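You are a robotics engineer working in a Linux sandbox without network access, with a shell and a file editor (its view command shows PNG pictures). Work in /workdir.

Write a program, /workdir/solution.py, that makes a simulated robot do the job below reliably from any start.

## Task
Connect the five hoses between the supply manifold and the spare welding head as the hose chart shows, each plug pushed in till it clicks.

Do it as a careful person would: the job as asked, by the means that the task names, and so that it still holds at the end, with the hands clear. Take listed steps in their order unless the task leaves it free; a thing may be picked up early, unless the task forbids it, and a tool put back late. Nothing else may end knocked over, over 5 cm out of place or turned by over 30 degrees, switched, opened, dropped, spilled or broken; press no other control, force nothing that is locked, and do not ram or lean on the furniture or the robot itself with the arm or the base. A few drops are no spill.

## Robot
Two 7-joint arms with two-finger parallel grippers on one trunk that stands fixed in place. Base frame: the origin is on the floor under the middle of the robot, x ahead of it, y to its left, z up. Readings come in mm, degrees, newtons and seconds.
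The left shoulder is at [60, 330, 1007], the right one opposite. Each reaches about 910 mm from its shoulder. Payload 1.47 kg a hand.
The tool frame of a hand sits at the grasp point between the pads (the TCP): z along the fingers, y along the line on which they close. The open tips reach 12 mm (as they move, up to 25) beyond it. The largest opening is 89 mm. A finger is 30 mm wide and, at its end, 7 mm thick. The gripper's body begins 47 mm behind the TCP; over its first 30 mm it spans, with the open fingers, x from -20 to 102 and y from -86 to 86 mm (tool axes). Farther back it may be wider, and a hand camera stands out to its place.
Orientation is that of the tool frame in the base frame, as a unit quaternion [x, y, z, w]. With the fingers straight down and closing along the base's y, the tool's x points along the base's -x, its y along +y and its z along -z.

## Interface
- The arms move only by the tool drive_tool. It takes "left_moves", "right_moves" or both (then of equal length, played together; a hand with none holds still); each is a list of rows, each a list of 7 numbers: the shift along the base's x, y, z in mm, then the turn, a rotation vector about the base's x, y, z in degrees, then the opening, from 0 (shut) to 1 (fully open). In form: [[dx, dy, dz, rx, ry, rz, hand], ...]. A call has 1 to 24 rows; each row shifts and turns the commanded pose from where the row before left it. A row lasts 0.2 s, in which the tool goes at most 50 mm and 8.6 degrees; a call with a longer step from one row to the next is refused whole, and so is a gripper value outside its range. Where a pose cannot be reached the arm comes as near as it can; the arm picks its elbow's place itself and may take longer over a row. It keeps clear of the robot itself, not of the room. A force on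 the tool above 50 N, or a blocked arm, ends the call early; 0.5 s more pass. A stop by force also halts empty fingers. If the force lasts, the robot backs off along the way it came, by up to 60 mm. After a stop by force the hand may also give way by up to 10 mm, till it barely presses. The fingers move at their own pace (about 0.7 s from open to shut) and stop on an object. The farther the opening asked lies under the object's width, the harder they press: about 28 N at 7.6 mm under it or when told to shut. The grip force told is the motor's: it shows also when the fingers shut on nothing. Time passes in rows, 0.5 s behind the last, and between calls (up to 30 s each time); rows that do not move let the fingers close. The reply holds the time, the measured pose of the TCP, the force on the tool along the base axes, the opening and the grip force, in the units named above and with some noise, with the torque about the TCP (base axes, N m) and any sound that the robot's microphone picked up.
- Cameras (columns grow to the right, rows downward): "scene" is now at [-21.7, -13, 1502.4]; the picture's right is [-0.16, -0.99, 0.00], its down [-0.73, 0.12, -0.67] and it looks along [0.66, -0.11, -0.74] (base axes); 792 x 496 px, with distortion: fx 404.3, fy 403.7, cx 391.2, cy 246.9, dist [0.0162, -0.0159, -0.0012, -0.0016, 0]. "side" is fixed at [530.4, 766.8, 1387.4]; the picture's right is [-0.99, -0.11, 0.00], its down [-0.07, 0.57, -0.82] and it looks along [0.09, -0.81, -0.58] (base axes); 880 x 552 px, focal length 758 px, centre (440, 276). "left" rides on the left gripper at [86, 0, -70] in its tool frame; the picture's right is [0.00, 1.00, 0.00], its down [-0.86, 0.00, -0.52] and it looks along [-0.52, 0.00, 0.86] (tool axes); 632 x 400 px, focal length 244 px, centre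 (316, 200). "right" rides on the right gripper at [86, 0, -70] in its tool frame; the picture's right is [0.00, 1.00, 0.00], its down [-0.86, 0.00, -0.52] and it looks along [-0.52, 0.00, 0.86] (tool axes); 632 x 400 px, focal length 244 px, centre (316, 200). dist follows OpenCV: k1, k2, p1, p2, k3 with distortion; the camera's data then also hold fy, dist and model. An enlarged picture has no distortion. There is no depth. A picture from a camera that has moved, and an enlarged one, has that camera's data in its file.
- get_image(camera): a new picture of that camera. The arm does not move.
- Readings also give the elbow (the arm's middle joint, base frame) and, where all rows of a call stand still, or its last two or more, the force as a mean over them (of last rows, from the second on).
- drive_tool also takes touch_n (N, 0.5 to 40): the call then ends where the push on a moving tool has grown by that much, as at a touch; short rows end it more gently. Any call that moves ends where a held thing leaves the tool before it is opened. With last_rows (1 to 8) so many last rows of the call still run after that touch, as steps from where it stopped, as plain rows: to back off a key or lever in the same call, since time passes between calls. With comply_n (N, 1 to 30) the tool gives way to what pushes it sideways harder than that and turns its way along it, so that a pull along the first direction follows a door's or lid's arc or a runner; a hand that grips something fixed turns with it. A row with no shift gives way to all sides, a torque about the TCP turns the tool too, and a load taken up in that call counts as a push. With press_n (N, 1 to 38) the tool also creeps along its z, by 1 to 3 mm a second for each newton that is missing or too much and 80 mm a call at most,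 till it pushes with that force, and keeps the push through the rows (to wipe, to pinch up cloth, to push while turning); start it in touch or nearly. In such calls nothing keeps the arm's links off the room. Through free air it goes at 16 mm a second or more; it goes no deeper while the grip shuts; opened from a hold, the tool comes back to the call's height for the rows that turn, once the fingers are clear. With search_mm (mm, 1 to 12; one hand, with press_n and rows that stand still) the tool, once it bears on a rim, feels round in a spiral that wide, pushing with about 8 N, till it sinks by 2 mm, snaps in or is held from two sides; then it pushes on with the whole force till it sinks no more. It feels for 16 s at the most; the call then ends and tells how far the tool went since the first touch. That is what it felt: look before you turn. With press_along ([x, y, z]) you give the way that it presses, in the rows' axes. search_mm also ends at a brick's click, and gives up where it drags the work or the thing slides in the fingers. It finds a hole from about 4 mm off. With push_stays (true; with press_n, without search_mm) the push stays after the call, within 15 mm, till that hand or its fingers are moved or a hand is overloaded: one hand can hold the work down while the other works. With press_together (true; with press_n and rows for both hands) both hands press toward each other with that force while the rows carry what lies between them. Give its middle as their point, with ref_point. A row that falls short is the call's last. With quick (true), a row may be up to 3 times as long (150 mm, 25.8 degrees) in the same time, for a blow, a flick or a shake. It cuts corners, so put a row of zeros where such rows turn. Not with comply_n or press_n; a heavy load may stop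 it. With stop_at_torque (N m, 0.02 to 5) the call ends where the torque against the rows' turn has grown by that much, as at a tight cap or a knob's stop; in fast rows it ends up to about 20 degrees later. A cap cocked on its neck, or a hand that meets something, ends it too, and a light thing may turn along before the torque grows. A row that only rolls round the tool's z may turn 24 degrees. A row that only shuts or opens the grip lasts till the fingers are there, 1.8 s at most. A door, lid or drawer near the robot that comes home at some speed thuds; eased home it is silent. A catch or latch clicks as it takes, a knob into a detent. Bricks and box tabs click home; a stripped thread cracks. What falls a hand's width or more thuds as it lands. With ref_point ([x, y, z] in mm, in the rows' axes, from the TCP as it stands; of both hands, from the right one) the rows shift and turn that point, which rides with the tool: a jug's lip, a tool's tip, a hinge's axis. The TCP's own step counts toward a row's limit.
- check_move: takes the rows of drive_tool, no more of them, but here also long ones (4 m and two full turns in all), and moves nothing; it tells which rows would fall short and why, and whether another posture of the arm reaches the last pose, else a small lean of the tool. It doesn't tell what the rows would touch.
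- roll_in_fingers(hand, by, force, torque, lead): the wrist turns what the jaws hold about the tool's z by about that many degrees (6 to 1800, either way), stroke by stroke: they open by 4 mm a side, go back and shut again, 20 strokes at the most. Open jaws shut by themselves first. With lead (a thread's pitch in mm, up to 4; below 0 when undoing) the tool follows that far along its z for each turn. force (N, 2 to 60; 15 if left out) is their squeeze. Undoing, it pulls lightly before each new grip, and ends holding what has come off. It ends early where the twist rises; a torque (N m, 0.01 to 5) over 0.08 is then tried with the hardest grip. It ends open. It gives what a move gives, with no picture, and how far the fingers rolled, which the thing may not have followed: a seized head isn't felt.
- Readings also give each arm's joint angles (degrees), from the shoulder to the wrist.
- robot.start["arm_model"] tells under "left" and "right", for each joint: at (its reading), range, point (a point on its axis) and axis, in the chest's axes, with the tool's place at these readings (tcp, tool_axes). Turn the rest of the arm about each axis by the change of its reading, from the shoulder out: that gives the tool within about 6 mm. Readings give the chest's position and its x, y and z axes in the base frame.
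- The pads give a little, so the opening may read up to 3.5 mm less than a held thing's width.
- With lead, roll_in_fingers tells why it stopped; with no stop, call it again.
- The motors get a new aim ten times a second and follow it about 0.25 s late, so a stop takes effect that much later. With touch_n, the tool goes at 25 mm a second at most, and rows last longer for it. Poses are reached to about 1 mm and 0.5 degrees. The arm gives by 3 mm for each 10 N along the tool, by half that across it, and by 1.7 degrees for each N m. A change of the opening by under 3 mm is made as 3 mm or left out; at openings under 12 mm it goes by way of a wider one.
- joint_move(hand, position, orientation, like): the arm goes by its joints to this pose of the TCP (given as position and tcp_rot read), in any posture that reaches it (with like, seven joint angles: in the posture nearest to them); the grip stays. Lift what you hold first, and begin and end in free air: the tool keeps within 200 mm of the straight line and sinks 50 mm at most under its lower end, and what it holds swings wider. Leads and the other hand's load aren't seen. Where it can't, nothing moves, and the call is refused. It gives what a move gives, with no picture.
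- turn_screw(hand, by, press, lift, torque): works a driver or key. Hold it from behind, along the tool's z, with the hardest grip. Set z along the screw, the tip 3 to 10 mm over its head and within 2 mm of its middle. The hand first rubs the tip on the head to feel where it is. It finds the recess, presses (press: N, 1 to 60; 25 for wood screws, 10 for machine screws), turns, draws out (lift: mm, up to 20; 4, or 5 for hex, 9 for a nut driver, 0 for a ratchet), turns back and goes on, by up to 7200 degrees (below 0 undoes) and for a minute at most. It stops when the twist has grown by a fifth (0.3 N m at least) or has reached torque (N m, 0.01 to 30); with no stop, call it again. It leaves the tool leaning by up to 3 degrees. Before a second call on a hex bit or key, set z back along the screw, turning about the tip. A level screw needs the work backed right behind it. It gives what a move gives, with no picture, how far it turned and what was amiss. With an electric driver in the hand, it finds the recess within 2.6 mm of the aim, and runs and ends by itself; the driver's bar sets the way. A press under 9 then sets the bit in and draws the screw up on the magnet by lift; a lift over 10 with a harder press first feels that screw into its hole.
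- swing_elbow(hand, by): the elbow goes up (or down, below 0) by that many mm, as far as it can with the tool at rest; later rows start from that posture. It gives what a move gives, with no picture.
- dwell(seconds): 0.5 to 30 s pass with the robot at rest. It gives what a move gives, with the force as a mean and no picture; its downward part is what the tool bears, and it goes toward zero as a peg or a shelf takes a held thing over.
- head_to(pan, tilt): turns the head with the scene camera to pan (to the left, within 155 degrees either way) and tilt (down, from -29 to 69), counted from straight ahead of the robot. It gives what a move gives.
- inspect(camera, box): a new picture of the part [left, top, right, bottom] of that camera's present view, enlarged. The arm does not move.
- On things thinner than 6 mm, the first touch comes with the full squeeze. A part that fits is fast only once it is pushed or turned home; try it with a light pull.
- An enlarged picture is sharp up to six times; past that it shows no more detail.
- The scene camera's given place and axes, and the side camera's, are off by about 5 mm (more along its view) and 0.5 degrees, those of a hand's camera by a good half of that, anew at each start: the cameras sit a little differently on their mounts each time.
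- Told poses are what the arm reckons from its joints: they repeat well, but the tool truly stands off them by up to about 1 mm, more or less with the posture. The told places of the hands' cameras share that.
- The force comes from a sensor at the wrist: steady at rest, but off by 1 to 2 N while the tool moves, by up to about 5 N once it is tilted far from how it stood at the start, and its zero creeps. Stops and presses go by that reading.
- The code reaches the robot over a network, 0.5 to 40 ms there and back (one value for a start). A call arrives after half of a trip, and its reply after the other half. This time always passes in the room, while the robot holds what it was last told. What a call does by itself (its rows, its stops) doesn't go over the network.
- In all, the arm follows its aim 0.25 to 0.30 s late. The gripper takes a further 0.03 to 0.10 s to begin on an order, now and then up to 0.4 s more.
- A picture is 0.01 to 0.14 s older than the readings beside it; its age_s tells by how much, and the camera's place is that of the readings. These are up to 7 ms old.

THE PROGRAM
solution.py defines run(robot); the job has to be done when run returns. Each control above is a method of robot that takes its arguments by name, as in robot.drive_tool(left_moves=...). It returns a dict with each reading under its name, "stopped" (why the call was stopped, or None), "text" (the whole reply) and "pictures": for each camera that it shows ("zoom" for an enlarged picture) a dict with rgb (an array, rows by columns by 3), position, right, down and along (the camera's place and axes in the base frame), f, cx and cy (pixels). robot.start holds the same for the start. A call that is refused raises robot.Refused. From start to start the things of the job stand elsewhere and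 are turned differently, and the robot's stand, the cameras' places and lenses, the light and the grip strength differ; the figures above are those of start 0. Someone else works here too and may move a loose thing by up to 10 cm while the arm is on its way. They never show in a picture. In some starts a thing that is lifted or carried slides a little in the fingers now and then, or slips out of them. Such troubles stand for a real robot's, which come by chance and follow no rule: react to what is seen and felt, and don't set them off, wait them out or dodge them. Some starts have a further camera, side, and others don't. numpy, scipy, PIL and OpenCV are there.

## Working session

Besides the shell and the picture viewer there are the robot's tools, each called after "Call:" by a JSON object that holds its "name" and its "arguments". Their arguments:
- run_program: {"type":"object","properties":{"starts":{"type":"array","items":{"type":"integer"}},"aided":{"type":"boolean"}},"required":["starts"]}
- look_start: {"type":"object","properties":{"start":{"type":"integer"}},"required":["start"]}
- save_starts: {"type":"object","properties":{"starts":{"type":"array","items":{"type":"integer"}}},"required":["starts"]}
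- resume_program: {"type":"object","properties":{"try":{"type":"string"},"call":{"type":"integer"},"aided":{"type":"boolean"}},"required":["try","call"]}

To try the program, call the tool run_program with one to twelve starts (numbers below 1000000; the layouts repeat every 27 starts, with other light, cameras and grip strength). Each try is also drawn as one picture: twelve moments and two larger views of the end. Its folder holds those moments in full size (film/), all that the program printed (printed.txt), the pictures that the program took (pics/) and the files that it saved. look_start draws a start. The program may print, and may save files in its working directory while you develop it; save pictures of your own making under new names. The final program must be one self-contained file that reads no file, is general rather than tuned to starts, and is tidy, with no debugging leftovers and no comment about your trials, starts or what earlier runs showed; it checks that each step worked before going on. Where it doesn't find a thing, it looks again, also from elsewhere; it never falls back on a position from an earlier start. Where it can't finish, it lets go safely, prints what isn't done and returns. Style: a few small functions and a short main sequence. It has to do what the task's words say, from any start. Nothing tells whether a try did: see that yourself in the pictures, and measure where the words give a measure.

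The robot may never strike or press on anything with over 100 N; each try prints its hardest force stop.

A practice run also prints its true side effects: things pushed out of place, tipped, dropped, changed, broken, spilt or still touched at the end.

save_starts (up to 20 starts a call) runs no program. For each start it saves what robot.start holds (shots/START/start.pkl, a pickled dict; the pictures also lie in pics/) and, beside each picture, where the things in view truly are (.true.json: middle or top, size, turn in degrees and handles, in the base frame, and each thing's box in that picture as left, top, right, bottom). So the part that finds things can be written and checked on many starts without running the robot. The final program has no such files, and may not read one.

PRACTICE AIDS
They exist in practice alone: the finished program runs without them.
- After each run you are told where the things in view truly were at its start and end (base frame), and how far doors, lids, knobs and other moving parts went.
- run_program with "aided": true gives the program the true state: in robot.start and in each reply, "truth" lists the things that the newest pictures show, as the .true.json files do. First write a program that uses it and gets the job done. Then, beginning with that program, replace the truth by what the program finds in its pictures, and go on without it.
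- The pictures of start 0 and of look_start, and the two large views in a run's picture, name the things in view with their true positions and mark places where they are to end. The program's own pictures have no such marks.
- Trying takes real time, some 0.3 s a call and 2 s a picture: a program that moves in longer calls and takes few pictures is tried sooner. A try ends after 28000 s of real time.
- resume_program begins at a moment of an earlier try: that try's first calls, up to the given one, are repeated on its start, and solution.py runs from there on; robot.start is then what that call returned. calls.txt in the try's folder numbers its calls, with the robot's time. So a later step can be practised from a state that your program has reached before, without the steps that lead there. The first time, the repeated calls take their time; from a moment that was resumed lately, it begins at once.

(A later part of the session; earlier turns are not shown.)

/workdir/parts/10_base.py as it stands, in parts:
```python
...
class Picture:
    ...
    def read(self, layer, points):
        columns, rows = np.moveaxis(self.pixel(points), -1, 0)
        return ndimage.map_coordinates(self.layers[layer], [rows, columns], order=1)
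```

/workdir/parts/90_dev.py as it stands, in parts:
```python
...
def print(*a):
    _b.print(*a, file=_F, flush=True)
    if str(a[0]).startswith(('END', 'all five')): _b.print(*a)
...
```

```bash
cd /workdir && cat parts/20_ports.py parts/30_plugs.py parts/50_cell.py; cat tmp/sh.sh tmp/ov2.py tmp/ed.py
```

```text
def camera_error(picture, position, rotation, gap):
    """How far the hand camera sits from its told place (tool axes), from the outline of the open fingers."""
    inner, outer = gap / 2, gap / 2 + 7.5
    edges = [((15, y, 12), X) for y in np.linspace(inner + 2.5, outer - 1.5, 8)]
    edges += [((x, inner, 10.5), -Y) for x in np.linspace(-12, 12, 8)]
    edges += [((15, outer, z), Y) for z in np.linspace(-6, 9, 8)]
    points, outward = (np.concatenate([part, np.multiply(part, [1, -1, 1])]) for part in zip(*edges))
    best = np.zeros(3)
    for step in (1.0, 0.25):
        errors = best + grid(*[np.arange(-9, 10) * step] * 3).reshape(-1, 3)
        inside, outside = (position + rotation.apply(points + side * outward) - rotation.apply(errors)[:, None]
                           for side in (-0.7 * step, 0.7 * step))
        contrast = np.log((picture.read("r", outside) + 10) / (picture.read("r", inside) + 10))
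        best = errors[np.argmax(np.tanh(2 * contrast).sum(1))]
    return best


def find_row(pictures, side):
    """The rough middle of a row of five blue collars on one side of the table, or None."""
    points = grid(np.arange(600, 880, 1.5), side * np.arange(-130, 480, 1.5), [PORT_Z])[:, :, 0]
    blue, table = (np.max([picture.read(layer, points) for picture in pictures], 0) for layer in ("blue", "table"))
    spots = np.minimum(ndimage.gaussian_filter(blue, 2.5), 0.6) - ndimage.uniform_filter(blue, (5, 31))
    spots = ndimage.maximum_filter(spots - ndimage.uniform_filter(table, (9, 31)), 3)
    rows = sum(np.roll(spots, round(step / 1.5), 1) for step in PORT_STEPS) * (side * points[..., 1] > 0)
    return points.reshape(-1, 3)[rows.argmax()] if rows.max() > 0.7 else None


def bore_likeness(picture, places):
    """How much each place looks like a port's mouth: a dark bore in a bright rim in a blue collar."""
    circle = heading(np.arange(0, 360, 20.0))[:, [2, 0, 1]]
    places = places[..., None, :]
    rim, bore, core = (picture.read("b", places + radius * circle) for radius in (5.0, 3.5, 1.5))
    contrast = np.tanh(np.log((rim + 20) / ((bore + core) / 2 + 20))).mean(-1)
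    return contrast * ramp(picture.read("blue", places + 7 * circle).mean(-1), 0.1, 0.5)


def find_bores(picture, rough):
    """Lines of sight (port index, origin, direction) to the bores of the row near a rough middle."""
    rows = level_patch(rough, 36, 20, 1).reshape(-1, 1, 3) + PORT_STEPS[:, None] * Y
    row = rows[np.clip(bore_likeness(picture, rows), 0, 1).sum(1).argmax()]
    for index, place in enumerate(row):
        for step in (0.5, 0.08):
            places = place + grid([0], *[np.arange(-10, 11) * step] * 2).reshape(-1, 3)
            likeness = bore_likeness(picture, places)
            place = places[likeness.argmax()]
        if likeness.max() > 0.3:
            yield index, picture.origin, unit(place - picture.origin)


def fit_ports(pictures, rough):
    """The block whose row of ports lies near a rough place, or None if too few bores are clear."""
    sights = [sight for picture in pictures for sight in find_bores(picture, rough)]
    if len({k for k, _, _ in sights}) < 3:
        return None
    index, origins, rays = (np.array(column) for column in zip(*sights))

    def mouths(row):
        return row[:3] + PORT_STEPS[:, None] * heading(row[3] + 90)

    def misses(row):
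        return np.cross(mouths(row)[index] - origins, rays).ravel()

    fit = least_squares(misses, [*rough, 0], loss="cauchy", f_scale=0.4)
    return Block(mouths(fit.x), heading(fit.x[3]))


def coverage(pictures, layer, centre, axis, along, across):
    """The mean of a layer over a grid of offsets from each centre, on a plane that faces the camera."""
    return np.mean([picture.read(layer, around(centre, axis, grid(along, across), picture.origin - centre)).mean(-1)
                    for picture in pictures], 0)


def find_plugs(pictures, colour, points, axes, least=0.72):
    """Plugs of a colour on a grid of points (2 mm apart in each level) and along any of the axes, best first."""
    blob = np.min([ndimage.gaussian_filter(picture.read(colour, points), 2.2, axes=(0, 1)) for picture in pictures], 0)
    peaks = points[(blob > least) & (blob > ndimage.maximum_filter(blob, 5) - 0.03)
                   & (ndimage.uniform_filter(blob, 25, axes=(0, 1)) < 0.55)]
    peaks = peaks[::len(peaks) * len(axes) // 100000 + 1]
    centres, axes = np.broadcast_arrays(peaks[:, None], axes)
    parts = [(colour, [-11, -6, 0, 6, 11], [-5.5, -5, 0, 5, 5.5], 0.6), (colour, [-8, 0, 8], [-10.5, 10.5], -0.35),
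             ("metal", [19, 22, 25], [0], 0.15), ("metal", [-18], [0], 0.1), (colour, [-20, 20], [-7.5, 7.5], -0.25),
             (colour, [-27, -32, -37], [-1.5, 1.5], 0.2), (colour, [33, 38], [-1.5, 1.5], -0.2)]
    scores = sum(weight * coverage(pictures, layer, centres, axes, along, across) for layer, along, across, weight in parts)
    plugs = []
    while scores.size and scores.max() > least:
        i, j = np.unravel_index(scores.argmax(), scores.shape)
        plugs.append(Plug(centres[i, j], axes[i, j], scores[i, j]))
        scores[np.linalg.norm(peaks - peaks[i], axis=1) < 12] = 0
    return plugs


def centre_lengthwise(pictures, colour, plug):
    """The plug slid along its axis to the middle of its sleeve."""
    centres = plug.centre + np.arange(-14, 14.1, 0.5)[:, None] * plug.axis
    scores = coverage(pictures, colour, centres, plug.axis, np.arange(-18, 19), [-5.6, 5.6])
    return plug._replace(centre=centres[scores.argmax()])


def fit_sleeve(pictures, colour, plug, gripped=False):
    """The plug moved till its sleeve fits the outline in the pictures; the score is the share of edges that agree.

    Fingers leave only the sleeve's front and its two rims in sight, so a gripped plug is shifted but not turned.
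    """
    sides = [(along, 7.03 * side, 0, 0, side) for along in np.linspace(10 if gripped else -11, 12.5, 7) for side in (1, -1)]
    rims = [(13.85 * end, across * side, np.sqrt(6.4 ** 2 - across ** 2), end, 0)
            for end, across in ((1, 5.2), (1, 5.7), (-1, 5.3), (-1, 2), (-1, 0.7)) for side in (1, -1)]
    along, aside, height, end, side = np.array(sides + rims).T[..., None]
    origins = np.array([picture.origin for picture in pictures])[:, None]
    centre, axis = plug.centre, plug.axis
    for reach, layers in ((6, [colour]), (3, [colour]), (1.2, "rgb"), (0.6, "rgb"), (0.6, "rgb")):
        across = unit(np.cross(origins - centre, axis))
        facing = np.sign(dot(origins - centre, axis))  # the tip or the hose hides the middle of the nearer rim
        points, outward = centre + facing * along * axis + aside * across, facing * end * axis + side * across
        points = points + height * np.sign(dot(points - origins, outward)) * np.cross(axis, across)
        steps = np.arange(-reach, reach, 0.02)
        lines = points[:, :, None] + steps[:, None] * outward[:, :, None]
        profiles = [[picture.read(layer, line) for picture, line in zip(pictures, lines)] for layer in layers]
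        slopes = ndimage.gaussian_filter1d(profiles, 8 * reach, order=1, mode="nearest")
        shifts = steps[(np.linalg.norm(slopes, axis=0) if layers == "rgb" else -slopes[0]).argmax(-1), None]
        rays = unit(points - origins)
        normals = outward - dot(outward, rays) * rays
        effect = np.concatenate([normals, facing * along / 14 * normals * (not gripped)], -1).reshape(-1, 6)
        wanted = (shifts * dot(outward, normals)).ravel()
        change = np.zeros(6)
        for strictness in range(8):
            weighted = effect.T / (1 + ((effect @ change - wanted) / reach * strictness) ** 2)
            change = np.linalg.solve(weighted @ effect + 0.01 * reach ** 2 * np.eye(6), weighted @ wanted)
        centre, axis = centre + change[:3], unit(axis + change[3:] / 14)
    return Plug(centre, axis, np.mean(abs(effect @ change - wanted) < 0.3))


def seat_gap(picture, colour, mouth, axis):
    """How far the plug in a port stands out from its seat, seen from above; None if the port is empty."""
    view = picture.origin - mouth
    backs = around(mouth - SLEEVE_LENGTH * axis, axis, grid(np.arange(-13, 3, 0.2), np.arange(-3, 3.1, 0.5)), view)
    body, inside, outside = (picture.read(colour, around(backs, axis, grid(along, [-5.7, 5.7]), view)).mean(-1)
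                             for along in ([6, 11, 16, 21], [0.3, 0.7, 1.5, 3], [-0.3, -0.7, -1.5, -3]))
    scores = body * (inside - outside)
    return (mouth - backs[scores.argmax()]) @ axis - SLEEVE_LENGTH if scores.max() > 0.3 else None


def find_hose(picture, colour, points):
    """Places on a grid of points (2 mm apart) where the hose lies free, each with its direction."""
    ridge = ndimage.gaussian_filter(picture.read(colour, points), 1.5)
    crest = (ridge == ndimage.maximum_filter(ridge, (1, 5))) | (ridge == ndimage.maximum_filter(ridge, (5, 1)))
    centres, ways = np.broadcast_arrays(points[crest & (ridge > 0.45) & (ridge < 0.95), None], heading(np.arange(0, 180, 7.5)))
    scores = (picture.read(colour, around(centres, ways, grid(np.arange(-12, 13, 4), [-2, 2]))).mean(-1)
              * picture.read("table", around(centres, ways, grid([-10, 0, 10], [-11, 11]))).mean(-1))
    pieces = np.flatnonzero(scores.max(1, initial=0) > 0.6)
    return [(centres[i, 0], ways[i, scores[i].argmax()]) for i in pieces[::len(pieces) // 60 + 1]]


def hose_pieces(pictures, colour, points):
    """Numbers for the unbroken lengths of a hose on a grid of points (2 mm apart), zero elsewhere."""
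    labels = ndimage.label(np.max([picture.read(colour, points) for picture in pictures], 0) > 0.6)[0]
    long = [False] + [max(labels[box].shape) > 19 for box in ndimage.find_objects(labels)]
    return labels * np.array(long)[labels]


def cuts(upper, lower):
    """How often one hose lies across another, from the pieces of both."""
    return max(0, np.count_nonzero(np.unique(lower[ndimage.maximum_filter(upper, 7) > 0])) - 1)


# ---------------------------------------------------------------- the table and where to grip

class Bench:
    """The two blocks, which ports are filled, and the search for places to grip."""

    def __init__(self, blocks):
        self.blocks = blocks
        self.outline = np.concatenate([grid(*part).reshape(-1, 3) for part in HAND_OUTLINE])
        self.plugged = {}  # by (colour, side) for the plugs in their ports: whether they are home
        self.tried = []  # spots that have not led to a connection
        self.uppermost = None  # the colour of the hose that was lifted last
        self.ends = {}  # by colour, where the loose plugs were last seen
        self.covered = {}  # by colour, for the hoses under others: their points, and the unbroken lengths these are on

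    def port(self, colour, side):
        block = self.blocks[side]
        return block.mouths[PORT_LABELS[side].index(CHART[colour][side])], block.axis

    def open_sides(self, colour):
        return [side for side in SIDE if (colour, side) not in self.plugged]

    def solid(self, points, margin):
        """Whether any of the points lies in a block or in a connected plug."""
        boxes = [(block.mouths[2], block.axis, box) for side, block in self.blocks.items() for box in SOLIDS[side]]
        boxes += [(*self.port(*end), ((-40, -7, -7), (8, 7, 7))) for end in self.plugged]
        for origin, axis, (low, high) in boxes:
            local = (points - origin) @ np.array([axis, [-axis[1], axis[0], 0], Z]).T
            if ((local > np.subtract(low, margin)) & (local < np.add(high, margin))).all(-1).any():
                return True
        return False

    def hidden(self, picture, point):
        return self.solid(point + np.arange(0, 200, 3)[:, None] * unit(picture.origin - point), 2)

    def pose_cost(self, hand, tips, rotation):
        """What it costs the arm and the wrist to put the fingertips there; infinite if the hand has no room."""
        position = tcp(tips, rotation)
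        if self.solid(tips + rotation.apply(self.outline), 5):
            return np.inf
        return reach_cost(hand, position, rotation) + max(0, wrist_azimuth(hand, position, rotation)[1] - 140) / 20

    def hooks(self, colour, point):
        """Whether the hose may run under another between a point and its bend, so that it would lift that one too."""
        if colour not in self.covered or not self.ends[colour]:
            return colour in self.covered
        points, pieces = self.covered[colour]
        same = pieces == pieces[distance(points, point).argmin()]
        last = points[same][distance(points[same], np.mean(self.ends[colour], 0)).argmax()]
        return (distance(points[~same], last) < 25).any()

    def rate(self, picture, colour, hand, tips, rotation, width):
        """The spot for a grip on something that wide: dearer if the fingers meet anything or catch another hose."""
        place, way = np.r_[tips[:2], TABLE_Z + 3], unit(rotation.apply(X) * [1, 1, 0])
        across = np.outer([1, -1], np.linspace(width / 2 + 6, GRIP_OPEN / 2 + 9, 4)).ravel()
        pads = around(place, way, grid(np.arange(-18, 19, 3), across))
        clutter = np.maximum(picture.read("hose", pads), picture.read("metal", pads)).mean()
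        reach = around(place + (width / 2 - 3) * Z, way, grid(np.arange(-27, 1.5 * width + 19, 2), [-16, -12, 12, 16]))
        others = min(0.08, (picture.read("hose", reach) - picture.read(colour, reach) > 0.7).mean())
        repeats = sum(3 if np.linalg.norm(spot.tips - tips) < 30 else 0.7 for spot in self.tried if spot.colour == colour)
        cost = 30 * clutter + 100 * others + 8 * (1 - picture.read("table", pads).mean()) + repeats
        cost += HOOK_COST * self.hooks(colour, place) + self.pose_cost(hand, tips, rotation)
        return Spot(cost, colour, hand, tips, rotation)

    def loose_plugs(self, picture, colour, area):
        plugs = find_plugs([picture], colour, area + 7 * Z, heading(np.arange(0, 360, 7.5)))
        return [plug for plug in plugs if not self.hidden(picture, plug.centre)]

    def sleeve_spots(self, picture, colour, area):
        """Grips on loose plugs. A hose keeps its bend, so it lies best if the plugs do not swap sides."""
        for plug, hand, tilt in product(self.loose_plugs(picture, colour, area), self.open_sides(colour), TILTS):
            spot = self.rate(picture, colour, hand, *sleeve_grip(plug, tilt), SLEEVE_WIDTH)
            swapped = any(SIDE[hand] * np.cross(plug.axis, end - plug.centre)[2] > 15 for end in self.ends[colour])
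            extra = SWAP_COST * swapped + COVERED_COST * (colour in self.covered) + 25 * max(0, 1 - plug.score)
            yield spot._replace(cost=spot.cost + extra + abs(tilt - TILTS[0]) / 10, plug=plug)

    def hose_spots(self, picture, colour, area):
        """Grips on the hose, with the camera towards its nearer end. Held by its bend, it cannot hook on others."""
        for (point, way), hand, sign in product(find_hose(picture, colour, area + 3 * Z), SIDE, (1, -1)):
            to_end = min((end - point for end in self.ends[colour]), key=np.linalg.norm, default=200 * sign * way)
            if sign * way @ to_end < 0 or self.hidden(picture, point):
                continue
            for lean in (0, 8, 15):
                rotation = turn(Y, -lean) * tool(bearing(sign * way))
                tips = np.r_[point[:2], TABLE_Z + abs(rotation.as_matrix()[2, :2]) @ [FINGER_WIDTH / 2, GRIP_OPEN / 2 + 7]]
                if self.pose_cost(hand, tips, rotation) < np.inf:
                    spot = self.rate(picture, colour, hand, tips, rotation, HOSE_WIDTH)
                    to_bend = abs(HALF_HOSE - np.linalg.norm(to_end))
                    extra = HOSE_GRIP_COST + to_bend / 30 + (lean / 10) ** 2
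                    yield spot._replace(cost=spot.cost + extra, hang=min(HALF_HOSE + 60 + to_bend, FULL_HANG))
                    break

    def seated_spot(self, colour, side):
        """The grip on a connected plug, to begin its hose anew."""
        mouth, axis = self.port(colour, side)
        plug = Plug(mouth - SLEEVE_LENGTH / 2 * axis, axis, 1)
        return Spot(REDO_COST, colour, side, *sleeve_grip(plug, TILTS[0]), plug)

    def spots(self, pictures, colour, area):
        found = [spot for picture in pictures for spot in self.sleeve_spots(picture, colour, area)]
        if len(self.open_sides(colour)) == 2 and all(spot.cost > HOSE_GRIP_COST for spot in found):
            found += [spot for picture in pictures for spot in self.hose_spots(picture, colour, area)]
        return [spot for spot in found if spot.cost < np.inf]

    def best_spot(self, pictures):
        """Where to grip next. First comes a hose that is half done, then one on top, one that lies wholly where
        the connected ones will cover it, one of short span, one over the table's edge, one far back."""
        area, loose = level_patch(np.array([660, 0, TABLE_Z]), 220, 560), list(filter(self.open_sides, CHART))
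        before_blocks = area[area[:, 0, 0] < 724] + 5 * Z
        pieces = {colour: hose_pieces(pictures, colour, before_blocks) for colour in CHART}
        self.covered = {colour: (before_blocks[own > 0], own[own > 0]) for colour, own in pieces.items()
                        if any(cuts(pieces[other], own) for other in CHART if other != colour)}
        middle = np.mean([block.mouths[:, 1] for block in self.blocks.values()])

        def urgency(spot):
            failures, own = sum(earlier.colour == spot.colour for earlier in self.tried), pieces[spot.colour]
            hooks = self.hooks(spot.colour, spot.tips)
            buried = any(cuts(pieces[other], own) > (0 if hooks else cuts(own, pieces[other]))
                         for other in loose if other != spot.colour)
            reaches_aside = (abs(before_blocks[own > 0, 1] - middle) > 200).any()
            return (failures // 4, len(self.open_sides(spot.colour)), buried, spot.colour != self.uppermost, reaches_aside,
                    RANK[spot.colour], not own[:8].any(), -spot.tips[0])

        choices = []
        for colour in loose:
            self.ends[colour] = [plug.centre for picture in pictures for plug in self.loose_plugs(picture, colour, area)[:2]]
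            spots = self.spots(pictures, colour, area) + [self.seated_spot(*end) for end in self.plugged if end[0] == colour]
            choices += sorted(spots, key=lambda spot: spot.cost)[:1]
        return min(choices, default=None, key=urgency)
#!/bin/bash
# tmp/sh.sh RUN from to : calls of a log, short
awk -v a=$2 -v b=$3 '{ if (match($0,/^ +[.#][0-9]+/)) { n=substr($0,RSTART,RLENGTH); gsub(/[ .#]/,"",n); n+=0 } if (n>=a && n<=b) print }' runs/$1/log.txt | sed -e 's/^ *//; s/the commanded pose.*//; s/stopped in row/st/; s/\.0\b//g; s/, /,/g; s/  */ /g' | if [ -z "$4" ]; then sed -e 's/ q\[[^]]*\]//'; else cat; fi | cut -c1-${W:-190}
import sys,re,glob
for run in sorted(glob.glob('runs/%s_start*'%sys.argv[1]),key=lambda r:int(r.split('start')[1])):
    if len(sys.argv)>2 and run.split('start')[1] not in sys.argv[2:]: continue
    o=run.split('_')[1]+':'
    for l in open(run+'/log.txt'):
        m=re.search(r'#(\d+) t(\d+) best_spot -> Spot\((\S+) (\w+) (\w)\w+->(\w+)',l)
        if m: o+='\n  #%s t%s %s %s %s'%(m[1],m[2],m[4],m[5],m[6] if m[6]!='plug' else '')+(' REDO' if m[3]=='12.0' else '')
        elif 'confirm_spot' in l: o+=' >'+('H' if 'HOSE' in l else 'P')
        elif 'best_spot -> None' in l: o+='\n  check'
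        elif 'push_home' in l: o+=' +' if 'True' in l else ' -'
        elif 'seat_gap' in l:
            v=l.split()[-1]
            if v=='None' or float(v)>1.2: o+=' g'+v[:3]
        elif l.startswith('setback'): o+=' !!'
        elif 'RAISE' in l: o+=' !'+l.split()[0]+re.sub(r'the |hand |\(stopped in row.*|instead.*|fingers | plug','',l.split('RAISE')[1].strip())[:34]
        elif 'SOUND' in l: o+=' ['+re.sub(r'.*heard','',l.strip())[:14]+']'
        elif 'REFUSED' in l: o+=' REFUSED'
        elif ' P12 ' in l: o+=' S'
        elif l.startswith(('not done','all five')): o+=' '+l.strip()
    print(o if len(sys.argv)>2 else o.replace('\n  ',' | '))
def sub(f,a,b):
    s=open(f).read(); assert a in s,(f,a); open(f,'w').write(s.replace(a,b))
B='parts/10_base.py';P='parts/20_ports.py';G='parts/30_plugs.py';A='parts/40_arm.py';C='parts/50_cell.py';S='parts/60_steps.py';D='parts/90_dev.py'
```

```bash
cd /workdir && python3 tmp/ov2.py 034 57 73 85
```

```text
start57:
  #32 t38 blue l HOSE >H !#98left did not arrive (out of reach) !! [: thud']] !#116left does not see blue !#125left does not see blue !#135left does not see blue !#151left did not arrive (out of reach) !#183left did not arrive (out of reach) !! [: thud']] !#201left does not see blue !#210left does not see blue !#219left does not see blue !#249left did not arrive (out of reach) !! [: thud']] [: thud']]
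  #262 t551 blue r HOSE >H S + !#343right did not arrive (out of reach !! !#346right did not arrive 
  #352 t791 blue l  REDO [: pop']] + +
  #408 t947 red r HOSE >H S + +
  #493 t1174 yellow r HOSE >H S + +
  #576 t1393 green l HOSE >H +
start73:
  #32 t40 yellow r HOSE >H !#59left does not see yellow !#86left does not see yellow !#96left does not see yellow !#106left does not see yellow !#117left did not arrive  !#135closed to 0.0 mm  !#158left does not see yellow !#158hanging yellow cannot be taken !!
  #171 t362 yellow r  >P + S +
  #239 t536 red r HOSE >H !#260left does not see red !#269left does not see red !#303right does not see red !#313right does not see red + S +
  #360 t838 blue l HOSE >H + S +
  #446 t1064 green l HOSE >H + S +
  #530 t1277 white r HOSE >H !#567closed to 0.0 mm  [: thud', 'stop] S - S + gNon
  #651 t1587 white r  REDO [: pop', 'stops]
start85:
  #32 t39 blue l HOSE >H !#38something lies under left hand !!
  #46 t73 blue l HOSE >H !#67right does not see blue !#76right does not see blue !#109left does not see blue !#119left does not see blue !#128left does not see blue !#138left does not see blue !#147left does not see blue !#157left does not see blue !#166left does not see blue !#166hanging blue cannot be taken !!
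  #180 t397 blue r HOSE >H + !#259right did not arrive (out of reach !! [: thud']]
  #269 t618 blue l  REDO [: pop']] !#279left did not arrive  !#306blue does not hang still !#322right does not see blue !#337right does not see blue !#367right did not arrive (out of reach + S +
  #422 t939 yellow r HOSE >H [: thud']] + S +
  #506 t1158 red r HOSE >H S - [: thud']] S + gNon
  #600 t1400 red l  !#603no place to grip red hose where it !!
  #608 t1409 red r  REDO [: pop']] !#625left does not see red S + S +
  #675 t1581 green l HOSE >H !#681something lies under left hand !!
```

```bash
cd /workdir && W=260 tmp/sh.sh 034_start57 60 135 q
```

```text
.60 t106 r n8 d[ -31.8 31.9 -142. ] -> [662.6,-160.1,1068.3] F[0.2,-0.3,-0.1] gap45.1 q[-30,29,28,99,82,78,90] 
.61 t110 r n9 d[14.3 78.8 0. ] T7 -> [677.1,-80.7,1068.3] F[0.2,-0.4,0.1] gap45.1 q[-22,32,31,96,86,69,90] 
.62 t111 r n1 d[0. 0. 0.] -> [677.1,-81.1,1068.3] F[0.4,-0.5,-0.1] gap13.6 q[-22,32,31,96,86,69,90] 
.63 t121 l n24 d[ 0.1 40.6 -235.8] T7 -> [609.7,81.8,1108.2] F[0.4,-0.5,-1] gap5.6 q[-74,-32,87,102,24,48,44] 
.63 t121 r n24 d[-46. -13. 35.5] T7 -> [631.2,-93.2,1104.8] F[0.3,0,-0.1] gap13.6 q[2,19,18,76,14,73,104] 
.64 t126 l n11 d[ 0.1 18.6 -108.1] T7 -> [610.2,100.9,1000.2] F[0.2,-0.5,-1.3] gap5.6 q[-84,-37,95,108,40,47,69] 
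.64 t126 r n11 d[-21.1 -5.9 16.2] T7 -> [610,-98.3,1120.6] F[0.3,0.1,0.1] gap13.6 q[10,6,18,93,-15,60,102] 
.65 t127 l n1 d[0. 0. 0.] -> [610.2,100.9,1000.2] F[0.5,-0.9,-0.5] gap24.3 q[-84,-37,95,108,40,47,69] 
.66 t131 l n9 d[-38.1 -0.1 81.5] T7 -> [572,100.4,1082.3] F[0.3,-0.6,-0.9] gap24.3 q[-70,-35,79,106,34,58,73] 
.67 t134 l n12 d[-232. 379.6 -82.3] -> [340.6,480.6,999.8] F[0.1,0,0.1] gap88.8 q[-47,-32,16,140,9,72,-37] 
.68 t135 l n1 d[-0.6 -0.6 0.2] -> [340.5,479.4,999.9] F[0.1,0.3,0.2] gap88.8 q[-47,-33,16,140,9,72,-37] 
.69 t145 r n24 d[ 0. 38.9 232.9] T7 -> [610.4,-60.9,1354.1] F[0.4,-0.6,-0.1] gap13.6 q[10,-1,19,80,-14,48,27] 
.70 t150 r n12 d[ 0. 19.4 116.5] T7 -> [610.7,-41.7,1470.7] F[0.3,-0.5,-0.5] gap13.6 q[8,2,15,71,35,39,-35] 
.71 dwell None [('b',[610,-66,945],55),('b',[630,-23,1478],135)]
.72 t158 l n15 d[ 90.1 -381.1 259.3] -> [430.3,98.6,1259.3] F[0.4,0.3,-0.2] gap88.8 q[-77,-28,67,70,41,116,108] 
.73 dwell None [('b',[610,-66,945],55),('b',[630,-22,1478],135)]
.74 inspect left p16 [('b',[610,-66,945],55),('b',[630,-22,1478],135)]
.75 t161 l n7 d[199. 72.3 -97. ] -> [629.2,170.2,1161.8] F[0.4,0.2,0] gap88.8 q[-130,-25,109,86,77,96,81] 
.76 dwell None [('b',[610,-66,945],55),('b',[630,-22,1478],135)]
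.77 inspect left p17 [('b',[610,-66,945],55),('b',[630,-22,1478],135)]
#77 t162 fit_sleeve -> Plug([614.7 -63. 946.8] yaw-173.3 pitch-37.9 0.67) ERR [ 0. 2.4 -1.9] tilt 55
.78 t165 l n7 d[-143.5 -154.7 -14.3] -> [486.7,16.6,1148.3] F[-0.1,0.1,0] gap88.8 q[-82,-31,86,80,42,97,112] 
.79 dwell None [('b',[610,-66,945],55),('b',[630,-22,1478],135)]
.80 inspect left p18 [('b',[610,-66,945],55),('b',[630,-22,1478],135)]
.81 t169 l n7 d[146.4 50.1 -51.2] -> [631.7,66.1,1097.2] F[0,0.5,0] gap88.8 q[-117,-28,111,94,82,83,79] 
.82 dwell None [('b',[610,-66,945],55),('b',[630,-22,1478],135)]
.83 inspect left p19 [('b',[610,-66,945],55),('b',[630,-22,1478],135)]
#83 t170 fit_sleeve -> Plug([615.2 -63.5 946.5] yaw-178 pitch-36.2 0.92) ERR [ 0.4 2.3 -2. ] tilt 55
.84 t173 l n8 d[ -1.9 -32.7 -127.7] -> [630.7,34.3,969.8] F[0,1.2,1] gap44.8 q[-141,-46,133,92,106,104,109] 
.85 t176 l n9 d[ -7.8 -79.2 -15.3] T7 -> [622.1,-46.7,953.9] F[0.1,1.1,0.7] gap44.8 q[-135,-48,137,90,110,96,110] 
.86 t178 l n1 d[0. 0. 0.] -> [622.2,-45.9,953.9] F[-0.1,1.1,0.9] gap14.1 q[-135,-48,137,90,110,96,110] 
.87 t184 l n24 d[-17.6 150.3 14.4] T7 -> [610.2,49,962.6] F[-0.2,1.9,0.8] gap14.1 q[-164,-73,133,19,91,126,114] ['left hand out of reach,approached as far as the arm can: row 16 (row 16: the arm is stretched; short by 4 m']
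.87 t184 r n24 d[ -14.3 -10.2 -236.1] T7 -> [600.7,-47.3,1313.2] F[0.3,-0.4,0] gap13.6 q[6,-8,19,100,12,28,-11] ['left hand out of reach,approached as far as the arm can: row 16 (row 16: the arm is stretched; short by 4 m']
.88 t185 l n24 d[-17.6 150.3 14.4] T7 -> [608.9,51.3,964.2] F[-0.3,1.5,1.1] gap14.1 q[-164,-72,133,20,90,126,113] ['left hand out of reach,approached as far as the arm can: row 1 (row 1: the arm is stretched; short by 3 mm ']
.88 t185 r n24 d[ -14.3 -10.2 -236.1] T7 -> [600.5,-47.9,1303.4] F[0.2,-0.6,0] gap13.6 q[6,-8,20,101,10,28,-9] ['left hand out of reach,approached as far as the arm can: row 1 (row 1: the arm is stretched; short by 3 mm ']
.89 t188 l n2 d[-1.5 12.5 1.2] T7 -> [604.4,64.6,963.8] F[-0.3,1.6,1.2] gap14.1 q[-161,-75,103,22,116,134,105] 
.89 t188 r n2 d[ -1.2 -0.8 -19.7] T7 -> [599,-48.6,1283.8] F[0.4,-0.5,0.1] gap13.6 q[5,-9,20,103,9,27,-5] 
.90 t189 l n24 d[ 30.6 110.1 -59.9] T7 -> [603.3,64.9,964.7] F[-0.2,1.4,1] gap14.1 q[-161,-75,103,22,116,134,106] ['left hand out of reach,approached as far as the arm can: row 1 (row 1: the arm is stretched; short by 6 mm ']
.90 t189 r n24 d[ 31. -8. -237.2] T7 -> [600.3,-48.8,1274.6] F[0.1,-0.5,0] gap13.6 q[5,-9,21,104,8,26,-4] ['left hand out of reach,approached as far as the arm can: row 1 (row 1: the arm is stretched; short by 6 mm ']
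.91 t190 l n20 d[ 25.5 91.8 -49.9] T7 -> [602.8,68.8,962.8] F[-0.3,1.6,1.1] gap14.1 q[-162,-75,101,21,117,134,103] ['left hand out of reach,approached as far as the arm can: row 2 (row 2: the arm is stretched; short by 7 mm ']
.91 t190 r n20 d[ 25.8 -6.7 -197.7] T7 -> [603.1,-49,1254.3] F[0.1,-0.4,0.1] gap13.6 q[4,-8,22,106,6,26,-1] ['left hand out of reach,approached as far as the arm can: row 2 (row 2: the arm is stretched; short by 7 mm ']
.92 t191 l n24 d[ 33.5 105.4 -79.4] T7 -> [601.7,70.5,961.4] F[-0.5,1.7,1.2] gap14.1 q[-162,-76,101,21,117,135,103] ['left hand out of reach,approached as far as the arm can: row 1 (row 1: the arm is stretched; short by 4 mm ']
.92 t191 r n24 d[ 30.8 -7.7 -237.6] T7 -> [604.5,-49.8,1244.6] F[0.2,-0.4,0] gap13.6 q[4,-8,22,107,4,25,0] ['left hand out of reach,approached as far as the arm can: row 1 (row 1: the arm is stretched; short by 4 mm ']
.93 t193 l n21 d[ 29.3 92.2 -69.4] T7 -> [601.1,74.3,957.7] F[-0.3,1.4,1.1] gap14.1 q[-160,-76,96,23,118,136,99] ['left hand out of reach,approached as far as the arm can: row 2 (row 2: the arm is stretched; short by 7 mm ']
.93 t193 r n21 d[ 27. -6.7 -207.9] T7 -> [606.9,-50.3,1224.6] F[0.3,-0.4,0.1] gap13.6 q[4,-7,23,109,3,23,2] ['left hand out of reach,approached as far as the arm can: row 2 (row 2: the arm is stretched; short by 7 mm ']
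.94 dwell None [('b',[586,73,937],48),('b',[632,-39,1222],114)]
.95 inspect left p20 [('b',[586,73,937],48),('b',[632,-39,1222],114)]
#95 t194 fit_sleeve -> Plug([586. 67.6 939.4] yaw104 pitch-42.8 0.96) ERR [-1.1 -1.2 -1.7] tilt 48
#95 t194 recheck_plug -> Plug([ 7.9 -0.3 21.8] yaw-0 pitch12.1 0.96) 
.96 t195 l n24 d[ 36.3 90.4 -67.4] -> [600.7,75.3,957.5] F[-0.4,1.3,0.9] gap14.1 q[-161,-76,96,21,119,136,99] ['left hand out of reach,approached as far as the arm can: row 1 (row 1: the arm is stretched; short by 4 mm ']
.97 t196 l n24 d[ 36.3 90.4 -67.4] -> [600.2,79,955.5] F[-0.5,1.4,1] gap14.1 q[-161,-76,94,21,120,136,97] ['left hand out of reach,approached as far as the arm can: row 2 (row 2: the arm is stretched; short by 6 mm ']
.98 t199 l n3 d[ 4.5 11.3 -8.4] -> [602.8,90.6,946.9] F[-0.4,1.3,1.2] gap14.1 q[-161,-84,55,26,161,144,96] 
#98 t199 RAISE the left hand did not arrive (out of reach)
setback: the left hand did not arrive (out of reach)
#99 t200 SOUND ['heard: thud']
.99 t200 l n1 d[0. 0. 0.] -> [602.8,90.7,947.1] F[-0.5,1.3,1.5] gap24.8 q[-162,-84,55,24,161,143,96] ['heard: thud']
.100 t200 l n10 d[52.3 38.5 62.3] T7 -> [602.8,90.7,947] F[-0.6,1.4,1.3] gap24.8 q[-162,-84,55,24,161,143,96] ['left hand out of reach,approached as far as the arm can: row 1 (row 1: the arm is stretched; short by 10 mm']
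.101 t204 l n13 d[-262.8 389.3 53. ] -> [340,479.2,1000.3] F[-0.1,-0.1,-0.1] gap88.8 q[-132,-94,46,132,60,124,-92] 
.102 t207 joint_move left q[-20,-32,-7,140,-4,71,-24] 
.103 t208 r n3 d[ 0. 0. 25.] T7 -> [607,-50.6,1250] F[0.3,-0.3,-0.4] gap13.6 q[4,-7,22,105,2,28,2] 
.104 t218 r n24 d[ -0.1 0.2 -233.8] T7 -> [607.9,-50.1,1019.8] F[1,-0.1,2.9] gap13.6 q[16,7,1,120,-80,-6,78] 
.105 t225 r n15 d[ -0. 0.1 -146.2] T7 -> [606.7,-49.9,871.2] F[0.3,-0.3,0.2] gap13.6 q[-6,25,32,115,-151,13,142] 
.106 t235 r n24 d[ 3.3 -42.5 228.8] T7 -> [609.4,-92.9,1099.4] F[0,-0.2,-0.4] gap13.6 q[15,26,-2,64,-155,-57,141] 
.107 t235 l n1 d[0.3 0.5 0.2] -> [339.8,479.2,1001] F[0,-0.1,-0.1] gap88.8 q[-20,-32,-6,140,-4,71,-25] 
.108 t242 r n24 d[ 0.4 33.4 234.1] T7 -> [608.9,-72.2,1249.7] F[0.3,-0.4,-0.4] gap13.6 q[16,36,-8,24,-147,-72,150] ['right hand out of reach,approached as far as the arm can: row 16 (row 16: the arm is stretched; short by 6 ']
.109 t243 r n14 d[ 0.2 19.5 136.5] T7 -> [609.2,-72,1251.6] F[0.3,-0.4,-0.5] gap13.6 q[16,36,-9,25,-147,-72,150] ['right hand out of reach,approached as far as the arm can: row 1 (row 1: the arm is stretched; short by 8 mm']
.110 dwell None [('b',[622,-80,751],70),('b',[629,-53,1249],120)]
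.111 t251 l n15 d[ 89.3 -411.2 258.2] -> [430.1,68.8,1259.2] F[-0.1,0.2,0.1] gap88.8 q[-21,0,51,70,9,103,133] 
.112 dwell None [('b',[622,-80,751],70),('b',[629,-53,1249],120)]
.113 inspect left p21 [('b',[622,-80,751],70),('b',[629,-53,1249],120)]
.114 t255 l n7 d[197.5 71.2 -96.7] -> [626.8,139.5,1162.6] F[-0.1,0.4,0] gap88.8 q[-33,13,40,89,47,70,92] 
.115 dwell None [('b',[622,-80,751],70),('b',[629,-53,1249],120)]
.116 inspect left p22 [('b',[622,-80,751],70),('b',[629,-53,1249],120)]
#116 t256 RAISE the left hand does not see the blue plug
.117 t260 l n17 d[-286.8 340.4 -162.6] -> [339.3,478.9,998.9] F[-0.1,-0.3,-0.1] gap88.8 q[-44,-32,14,140,8,72,-35] 
.118 t261 r n23 d[ 0.8 32. 218.4] T7 -> [608.8,-72.3,1255.5] F[0.2,-0.5,-0.6] gap13.6 q[17,36,-11,24,-144,-72,150] ['right hand out of reach,approached as far as the arm can: row 1 (row 1: the arm is stretched; short by 6 mm']
.119 dwell None [('b',[622,-80,751],70),('b',[629,-53,1253],122)]
.120 t270 l n15 d[ 89.4 -411.2 260.3] -> [430.6,69.5,1259.2] F[-0.1,0.1,0] gap88.8 q[-78,-26,74,67,39,114,113] 
.121 dwell None [('b',[622,-80,751],70),('b',[628,-53,1253],122)]
.122 inspect left p23 [('b',[622,-80,751],70),('b',[628,-53,1253],122)]
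.123 t273 l n7 d[196.7 70.4 -96.9] -> [627.3,140.1,1163.1] F[-0.5,0.4,0.3] gap88.8 q[-125,-24,109,87,77,93,83] 
.124 dwell None [('b',[622,-80,751],70),('b',[628,-53,1253],122)]
.125 inspect left p24 [('b',[622,-80,751],70),('b',[628,-53,1253],122)]
#125 t274 RAISE the left hand does not see the blue plug
.126 t278 l n17 d[-287.2 340. -163.2] -> [340,479.9,999.5] F[0,-0.2,0] gap88.8 q[-69,-38,32,140,20,75,-48] 
.127 t280 joint_move left q[-20,-31,-7,140,-4,71,-25] 
.128 t285 r n10 d[ 1.2 32.3 84.5] T7 -> [609.5,-40,1339.2] F[0.3,-0.9,-0.3] gap13.6 q[73,19,-64,58,-158,-38,176] 
.129 dwell None [('b',[609,-59,811],54),('b',[635,-31,1346],142)]
.130 t293 l n15 d[ 89.4 -380.6 260.5] -> [430.6,99,1260.7] F[0.3,0.2,0.2] gap88.8 q[-23,-4,46,72,12,104,127] 
.131 dwell None [('b',[609,-59,811],54),('b',[635,-31,1346],142)]
.132 inspect left p25 [('b',[609,-59,811],54),('b',[635,-31,1346],142)]
.133 t297 l n7 d[197.6 72.8 -98.2] -> [626.9,171.6,1162.7] F[-0.1,0.7,0] gap88.8 q[-33,13,36,88,48,74,90] 
.134 dwell None [('b',[609,-59,811],54),('b',[635,-31,1346],142)]
.135 inspect left p26 [('b',[609,-59,811],54),('b',[635,-31,1346],142)]
#135 t298 RAISE the left hand does not see the blue plug
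```

```bash
cd /workdir && cat > tmp/post.py <<'E'
import sys,re,glob,numpy as np
rows=[]
for run in sorted(sum((glob.glob('runs/%s_start*'%a) for a in sys.argv[1:]),[])):
    L=open(run+'/log.txt').read().split('\n')
    D=[]
    for l in L:
        m=re.match(r'\s+\.(\d+) t(\d+) ([lr]) n(\d+) d\[(.*?)\] (T\S+ |P\S+ )?-> \[(.*?)\] F\[(.*?)\] gap(\S+) q\[(.*?)\](.*)',l)
        if m: D.append(dict(n=int(m[1]),h=m[3],rows=int(m[4]),mode=m[6],p=np.array(eval('['+m[7]+']')),gap=float(m[9]),q=eval('['+m[10]+']'),ex=m[11]))
        else:
            m=re.match(r'\s+\.(\d+) t(\d+) joint_move (\w)\w+ q\[(.*?)\]',l)
            if m: D.append(dict(n=int(m[1]),h=m[3],rows=0,mode=None,p=np.array([340,480,1000]),gap=89,q=eval('['+m[4]+']'),ex=''))
    for i,d in enumerate(D):
        if d['rows']==1 and 13<d['gap']<15.6 and d['p'][2]>850:
            prev=[e for e in D[:i] if e['h']==d['h']]
            if not 40<prev[-1]['gap']<50: continue
            park=[e for e in prev if abs(e['p'][0]-340)<5 and abs(abs(e['p'][1])-480)<5][-1]
            nxt=[e for e in D[i+1:] if e['h']==d['h']]
            oor=0;last=None
            for e in nxt:
                if e['gap']>20 or e['mode'] not in ('T7 ',): break
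                last=e
                if ('left' if d['h']=='l' else 'right')+' hand out of reach' in e['ex']: oor+=1
            rows.append((run[5:],d['n'],d['h'],park['q'],d['q'],oor,last and last['q']))
import collections
c=collections.Counter()
for r in rows:
    k=(r[3][0]//15*15, r[4][0]<-90)
    c[k,'n']+=1; c[k,'oor']+=r[5]>0
    if r[5]: print(*r)
for k in sorted({k[0] for k in c}): print(k,c[k,'n'],c[k,'oor'])
E
python3 tmp/post.py 031 032 033 034
```

```text
032_start34 126 r [-50, -33, 18, 140, 10, 72, -38] [-134, -54, 130, 77, 99, 99, 108] 5 [-142, -57, 131, 58, 49, 100, 33]
033_start58 317 l [7, -36, -28, 139, -17, 74, -12] [6, 42, 7, 84, 62, 95, 126] 8 [7, 69, 26, 24, 15, 128, 122]
033_start58 351 l [-16, -32, -10, 140, -5, 72, -23] [-10, 45, 28, 86, 54, 87, 131] 8 [5, 71, 28, 23, 18, 128, 130]
033_start58 389 l [-49, -33, 17, 140, 9, 72, -37] [-138, -48, 133, 90, 94, 116, 118] 5 [-147, -51, 143, 62, 27, 100, 34]
033_start58 464 r [-44, -32, 14, 140, 8, 72, -35] [-140, -53, 151, 90, 136, 88, 67] 1 [-98, -62, 122, 105, 83, 16, -21]
034_start57 62 r [-7, -33, -17, 140, -10, 72, -18] [-22, 32, 31, 96, 86, 69, 90] 13 [61, 68, -128, 60, -88, -85, 176]
034_start57 86 l [-47, -33, 16, 140, 9, 72, -37] [-135, -48, 137, 90, 110, 96, 110] 6 [-160, -76, 96, 23, 118, 136, 99]
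034_start57 172 l [24, 39, 1, 72, -1, 70, 26] [16, 56, -2, 69, 71, 82, 112] 6 [11, 76, 4, 20, 40, 111, 116]
034_start57 238 l [-20, -31, -7, 140, -4, 71, -25] [-6, 62, 37, 71, 40, 66, 121] 6 [4, 76, 40, 26, 8, 106, 122]
034_start57 316 r [-62, -36, 27, 140, 16, 74, -44] [-133, -55, 128, 82, 115, 102, 116] 6 [-156, -71, 128, 20, 88, 124, 98]
034_start85 94 r [-28, -31, -1, 140, 0, 71, -28] [-26, 75, 87, 118, 19, -50, 17] 12 [-12, 80, 66, 25, 114, -88, -92]
034_start85 234 r [-45, -32, 14, 140, 8, 72, -35] [-140, -48, 146, 91, 124, 87, 88] 5 [-158, -78, 146, -4, 44, 114, 63]
034_start85 387 r [-63, -37, 28, 140, 17, 74, -44] [-132, -57, 137, 92, 140, 94, 69] 1 [-86, -97, 94, 107, 109, 49, -18]
(-75, True) 20 2
(-60, False) 4 0
(-60, True) 50 3
(-45, False) 70 0
(-45, True) 10 2
(-30, False) 175 3
(-15, False) 35 1
(0, False) 19 1
(15, False) 8 1
```

```bash
cd /workdir && W=200 tmp/sh.sh 034_start73 32 160 | grep -v "dwell None \[.*\]XX" | awk '!/dwell/ || !seen[$0]++' | grep -E "inspect|RAISE|fit_sleeve|Spot|^\.[0-9]+ t[0-9]+ r" | cut -c1-170
```

```text
.32 inspect scene p10 
#32 t40 best_spot -> Spot(9.4 yellow right->HOSE [ 678. -268.] az105 tilt15 None) hang353 covered ['red','yellow']
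.33 t45 r n10 d[ 297.4 211.1 -113.5] -> [638,-267.7,885.4] F[0.1,0,0] gap88.9 
#35 t46 confirm_spot -> Spot(9.6 yellow right->HOSE [ 674. -234.] az90 tilt8 None) hang387 
.36 t49 r n14 d[ 32.5 34.2 -15.5] -> [670.6,-235,870.1] F[0.3,0.1,0.2] gap24.3 
.37 t52 r n3 d[ -0.1 1. -57.6] T7 -> [670,-233.6,812.8] F[0.3,-0.1,-0.2] gap24.3 
.38 t57 r n24 d[ 0.5 -0.4 -49.7] T4 -> [670.4,-234.2,767.6] F[-0.1,0.3,0.5] gap24.7 ['st 23 (right hand): TOUCH; 
.39 t58 r n1 d[ 0. 0. -1.3] -> [670.4,-234.2,767.6] F[-0.3,0,2.2] gap24.7 
.40 t59 r n1 d[0. 0. 0.] -> [670.3,-234.1,765.8] F[0.4,0.1,0.1] gap5.7 
.41 t61 r n3 d[ 0. 0. 25.] T7 -> [670.2,-233.8,791.4] F[0.1,0,0.2] gap5.7 
.42 t65 r n10 d[-60.2 -0.3 78.6] T7 -> [610.4,-234.2,869.5] F[0.3,0.2,-0.5] gap5.7 
.43 t75 r n24 d[ -0.4 0. 230.5] T7 -> [610,-233.6,1100] F[0.4,0.2,-0.6] gap5.7 
.45 t86 r n24 d[ 0. 149.9 183.8] T7 -> [610.3,-85,1285.2] F[0.7,0.2,-0.5] gap5.3 
.46 t89 r n7 d[ 0. 43.7 53.6] T7 -> [610.2,-41.8,1339.2] F[0.7,0.3,-0.4] gap5.7 
.50 inspect left p12 [('y',[666,119,1270],53),('y',[709,-9,977],28)]
.53 inspect left p13 [('y',[666,119,1269],53),('y',[709,-9,977],28)]
#53 t102 fit_sleeve -> Plug([705.8 -8.2 982.9] yaw21 pitch-61.7 0.90) ERR [-0.6 1.8 0.6] tilt 28
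.56 inspect left p14 [('y',[700,103,1266],51),('y',[718,-30,979],29)]
.59 inspect left p15 [('y',[667,120,1270],54),('y',[709,-11,976],28)]
#59 t110 RAISE the left hand does not see the yellow plug
.61 t115 r n1 d[-0.2 1.8 -1.8] T7 -> [609.9,-39.2,1337.6] F[0.4,0.1,-0.7] gap5.7 
.65 inspect left p16 [('y',[680,116,1266],52),('y',[710,-17,975],28)]
.68 inspect left p17 [('y',[659,122,1267],53),('y',[708,-1,975],28)]
#68 t127 fit_sleeve -> Plug([706.6 -13.7 974.2] yaw-22.3 pitch-63.2 0.77) ERR [ 1.2 -13.8 -6.2] tilt 28
.71 inspect left p18 [('y',[656,120,1263],51),('y',[709,-7,975],28)]
.74 inspect left p19 [('y',[673,119,1266],53),('y',[710,-15,975],28)]
#74 t134 fit_sleeve -> Plug([704.5 -4.9 981.7] yaw30.2 pitch-56.2 0.77) ERR [-2.6 11.8 1.7] tilt 28
.77 inspect left p20 [('y',[689,112,1266],52),('y',[711,-28,975],28)]
.80 inspect left p21 [('y',[690,110,1263],51),('y',[711,-31,975],28)]
#80 t142 fit_sleeve -> Plug([710.7 -32. 981.5] yaw11.7 pitch-60.6 0.88) ERR [ 2.6 -0.4 1.2] tilt 28
.83 inspect left p22 [('y',[495,38,1277],55),('y',[673,49,975],29)]
.86 inspect left p23 [('y',[619,123,1264],52),('y',[671,27,972],26)]
#86 t148 RAISE the left hand does not see the yellow plug
.89 t160 r n14 d[ 0.1 -0.8 -130.2] T7 -> [609.6,-40.8,1206.9] F[0.6,0.3,-0.8] gap5.3 
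.93 inspect left p24 [('y',[717,87,1133],51),('y',[716,-47,846],29)]
.96 inspect left p25 [('y',[721,83,1132],51),('y',[711,-53,845],28)]
#96 t173 RAISE the left hand does not see the yellow plug
.98 t187 r n24 d[ 0.4 0.7 231.6] T7 -> [609.8,-41.5,1437.2] F[0.7,0.2,-1.1] gap5.3 
.99 t188 r n3 d[ 0. 0.1 28.9] T7 -> [609.9,-41,1465.8] F[0.6,0.4,-0.8] gap5.3 
.103 inspect left p26 [('y',[653,119,1392],51),('y',[705,-4,1104],28)]
.106 inspect left p27 [('y',[669,115,1391],51),('y',[709,-15,1105],28)]
#106 t201 RAISE the left hand does not see the yellow plug
.109 t215 r n13 d[ 0.1 1. -128.4] T7 -> [610,-39.9,1337.1] F[0.3,0.7,-0.6] gap5.3 
.113 inspect left p28 [('y',[745,59,1262],51),('y',[707,-71,976],28)]
.116 inspect left p29 [('y',[749,55,1262],51),('y',[706,-75,976],28)]
#116 t228 fit_sleeve -> Plug([702.6 -73.5 981.3] yaw5.5 pitch-61.6 0.83) ERR [-0.5 1.8 0. ] tilt 28
#117 t230 RAISE the left hand did not arrive (st 7 (right hand): the force
.119 t240 r n13 d[ 0. -0.1 -129.7] T7 -> [610.2,-40.2,1207.4] F[0.4,0.8,-0.7] gap5.3 ['stops so far: 1,the hardest at 50 N']
.123 inspect left p30 [('y',[662,118,1131],51),('y',[707,-10,846],28)]
.126 inspect left p31 [('y',[654,120,1132],51),('y',[705,-4,846],28)]
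#126 t253 fit_sleeve -> Plug([697.9 1.7 863.5] yaw-94.3 pitch-20.5 0.77) ERR [-7.5 0.1 15.4] tilt 28
.129 inspect left p32 [('y',[623,70,1102],30),('y',[707,-9,846],28)]
.132 inspect left p33 [('y',[657,115,1125],49),('y',[709,-14,846],28)]
#132 t260 fit_sleeve -> Plug([699.3 -1.7 859.7] yaw76.7 pitch-30.6 0.60) ERR [-8.6 17.4 10.6] tilt 28
#135 t267 RAISE the fingers closed to 0 mm instead of on the yellow plug
.139 t282 r n14 d[ -0.2 0.2 130. ] T7 -> [609.5,-40.4,1336.3] F[0.3,0.5,-0.6] gap5.3 ['stops so far: 1,the hardest at 50 N']
.143 inspect left p34 [('y',[591,123,1257],50),('y',[687,27,975],28)]
.146 inspect left p35 [('y',[576,120,1258],50),('y',[679,35,975],28)]
#146 t295 fit_sleeve -> Plug([675.5 41.8 985.3] yaw-30.4 pitch-69.3 0.88) ERR [-1.6 5.7 4.7] tilt 28
.149 inspect left p36 [('y',[577,106,1245],43),('y',[681,33,975],28)]
.152 inspect left p37 [('y',[575,120,1258],51),('y',[680,32,975],28)]
#152 t302 fit_sleeve -> Plug([679.8 28.1 979.6] yaw79.5 pitch-48.1 0.62) ERR [0.5 0.1 0.1] tilt 28
.155 inspect left p38 [('y',[538,77,1239],43),('y',[667,47,975],29)]
.158 inspect left p39 [('y',[613,123,1251],48),('y',[704,19,979],30)]
#158 t308 RAISE the left hand does not see the yellow plug
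#158 t308 RAISE the hanging yellow plug cannot be taken
.160 t319 r n15 d[ 10.5 140.4 0. ] T7 -> [619.4,101.4,1337] F[0.6,0.3,-0.6] gap5.3 ['stops so far: 1,the hardest at 50 N']
```

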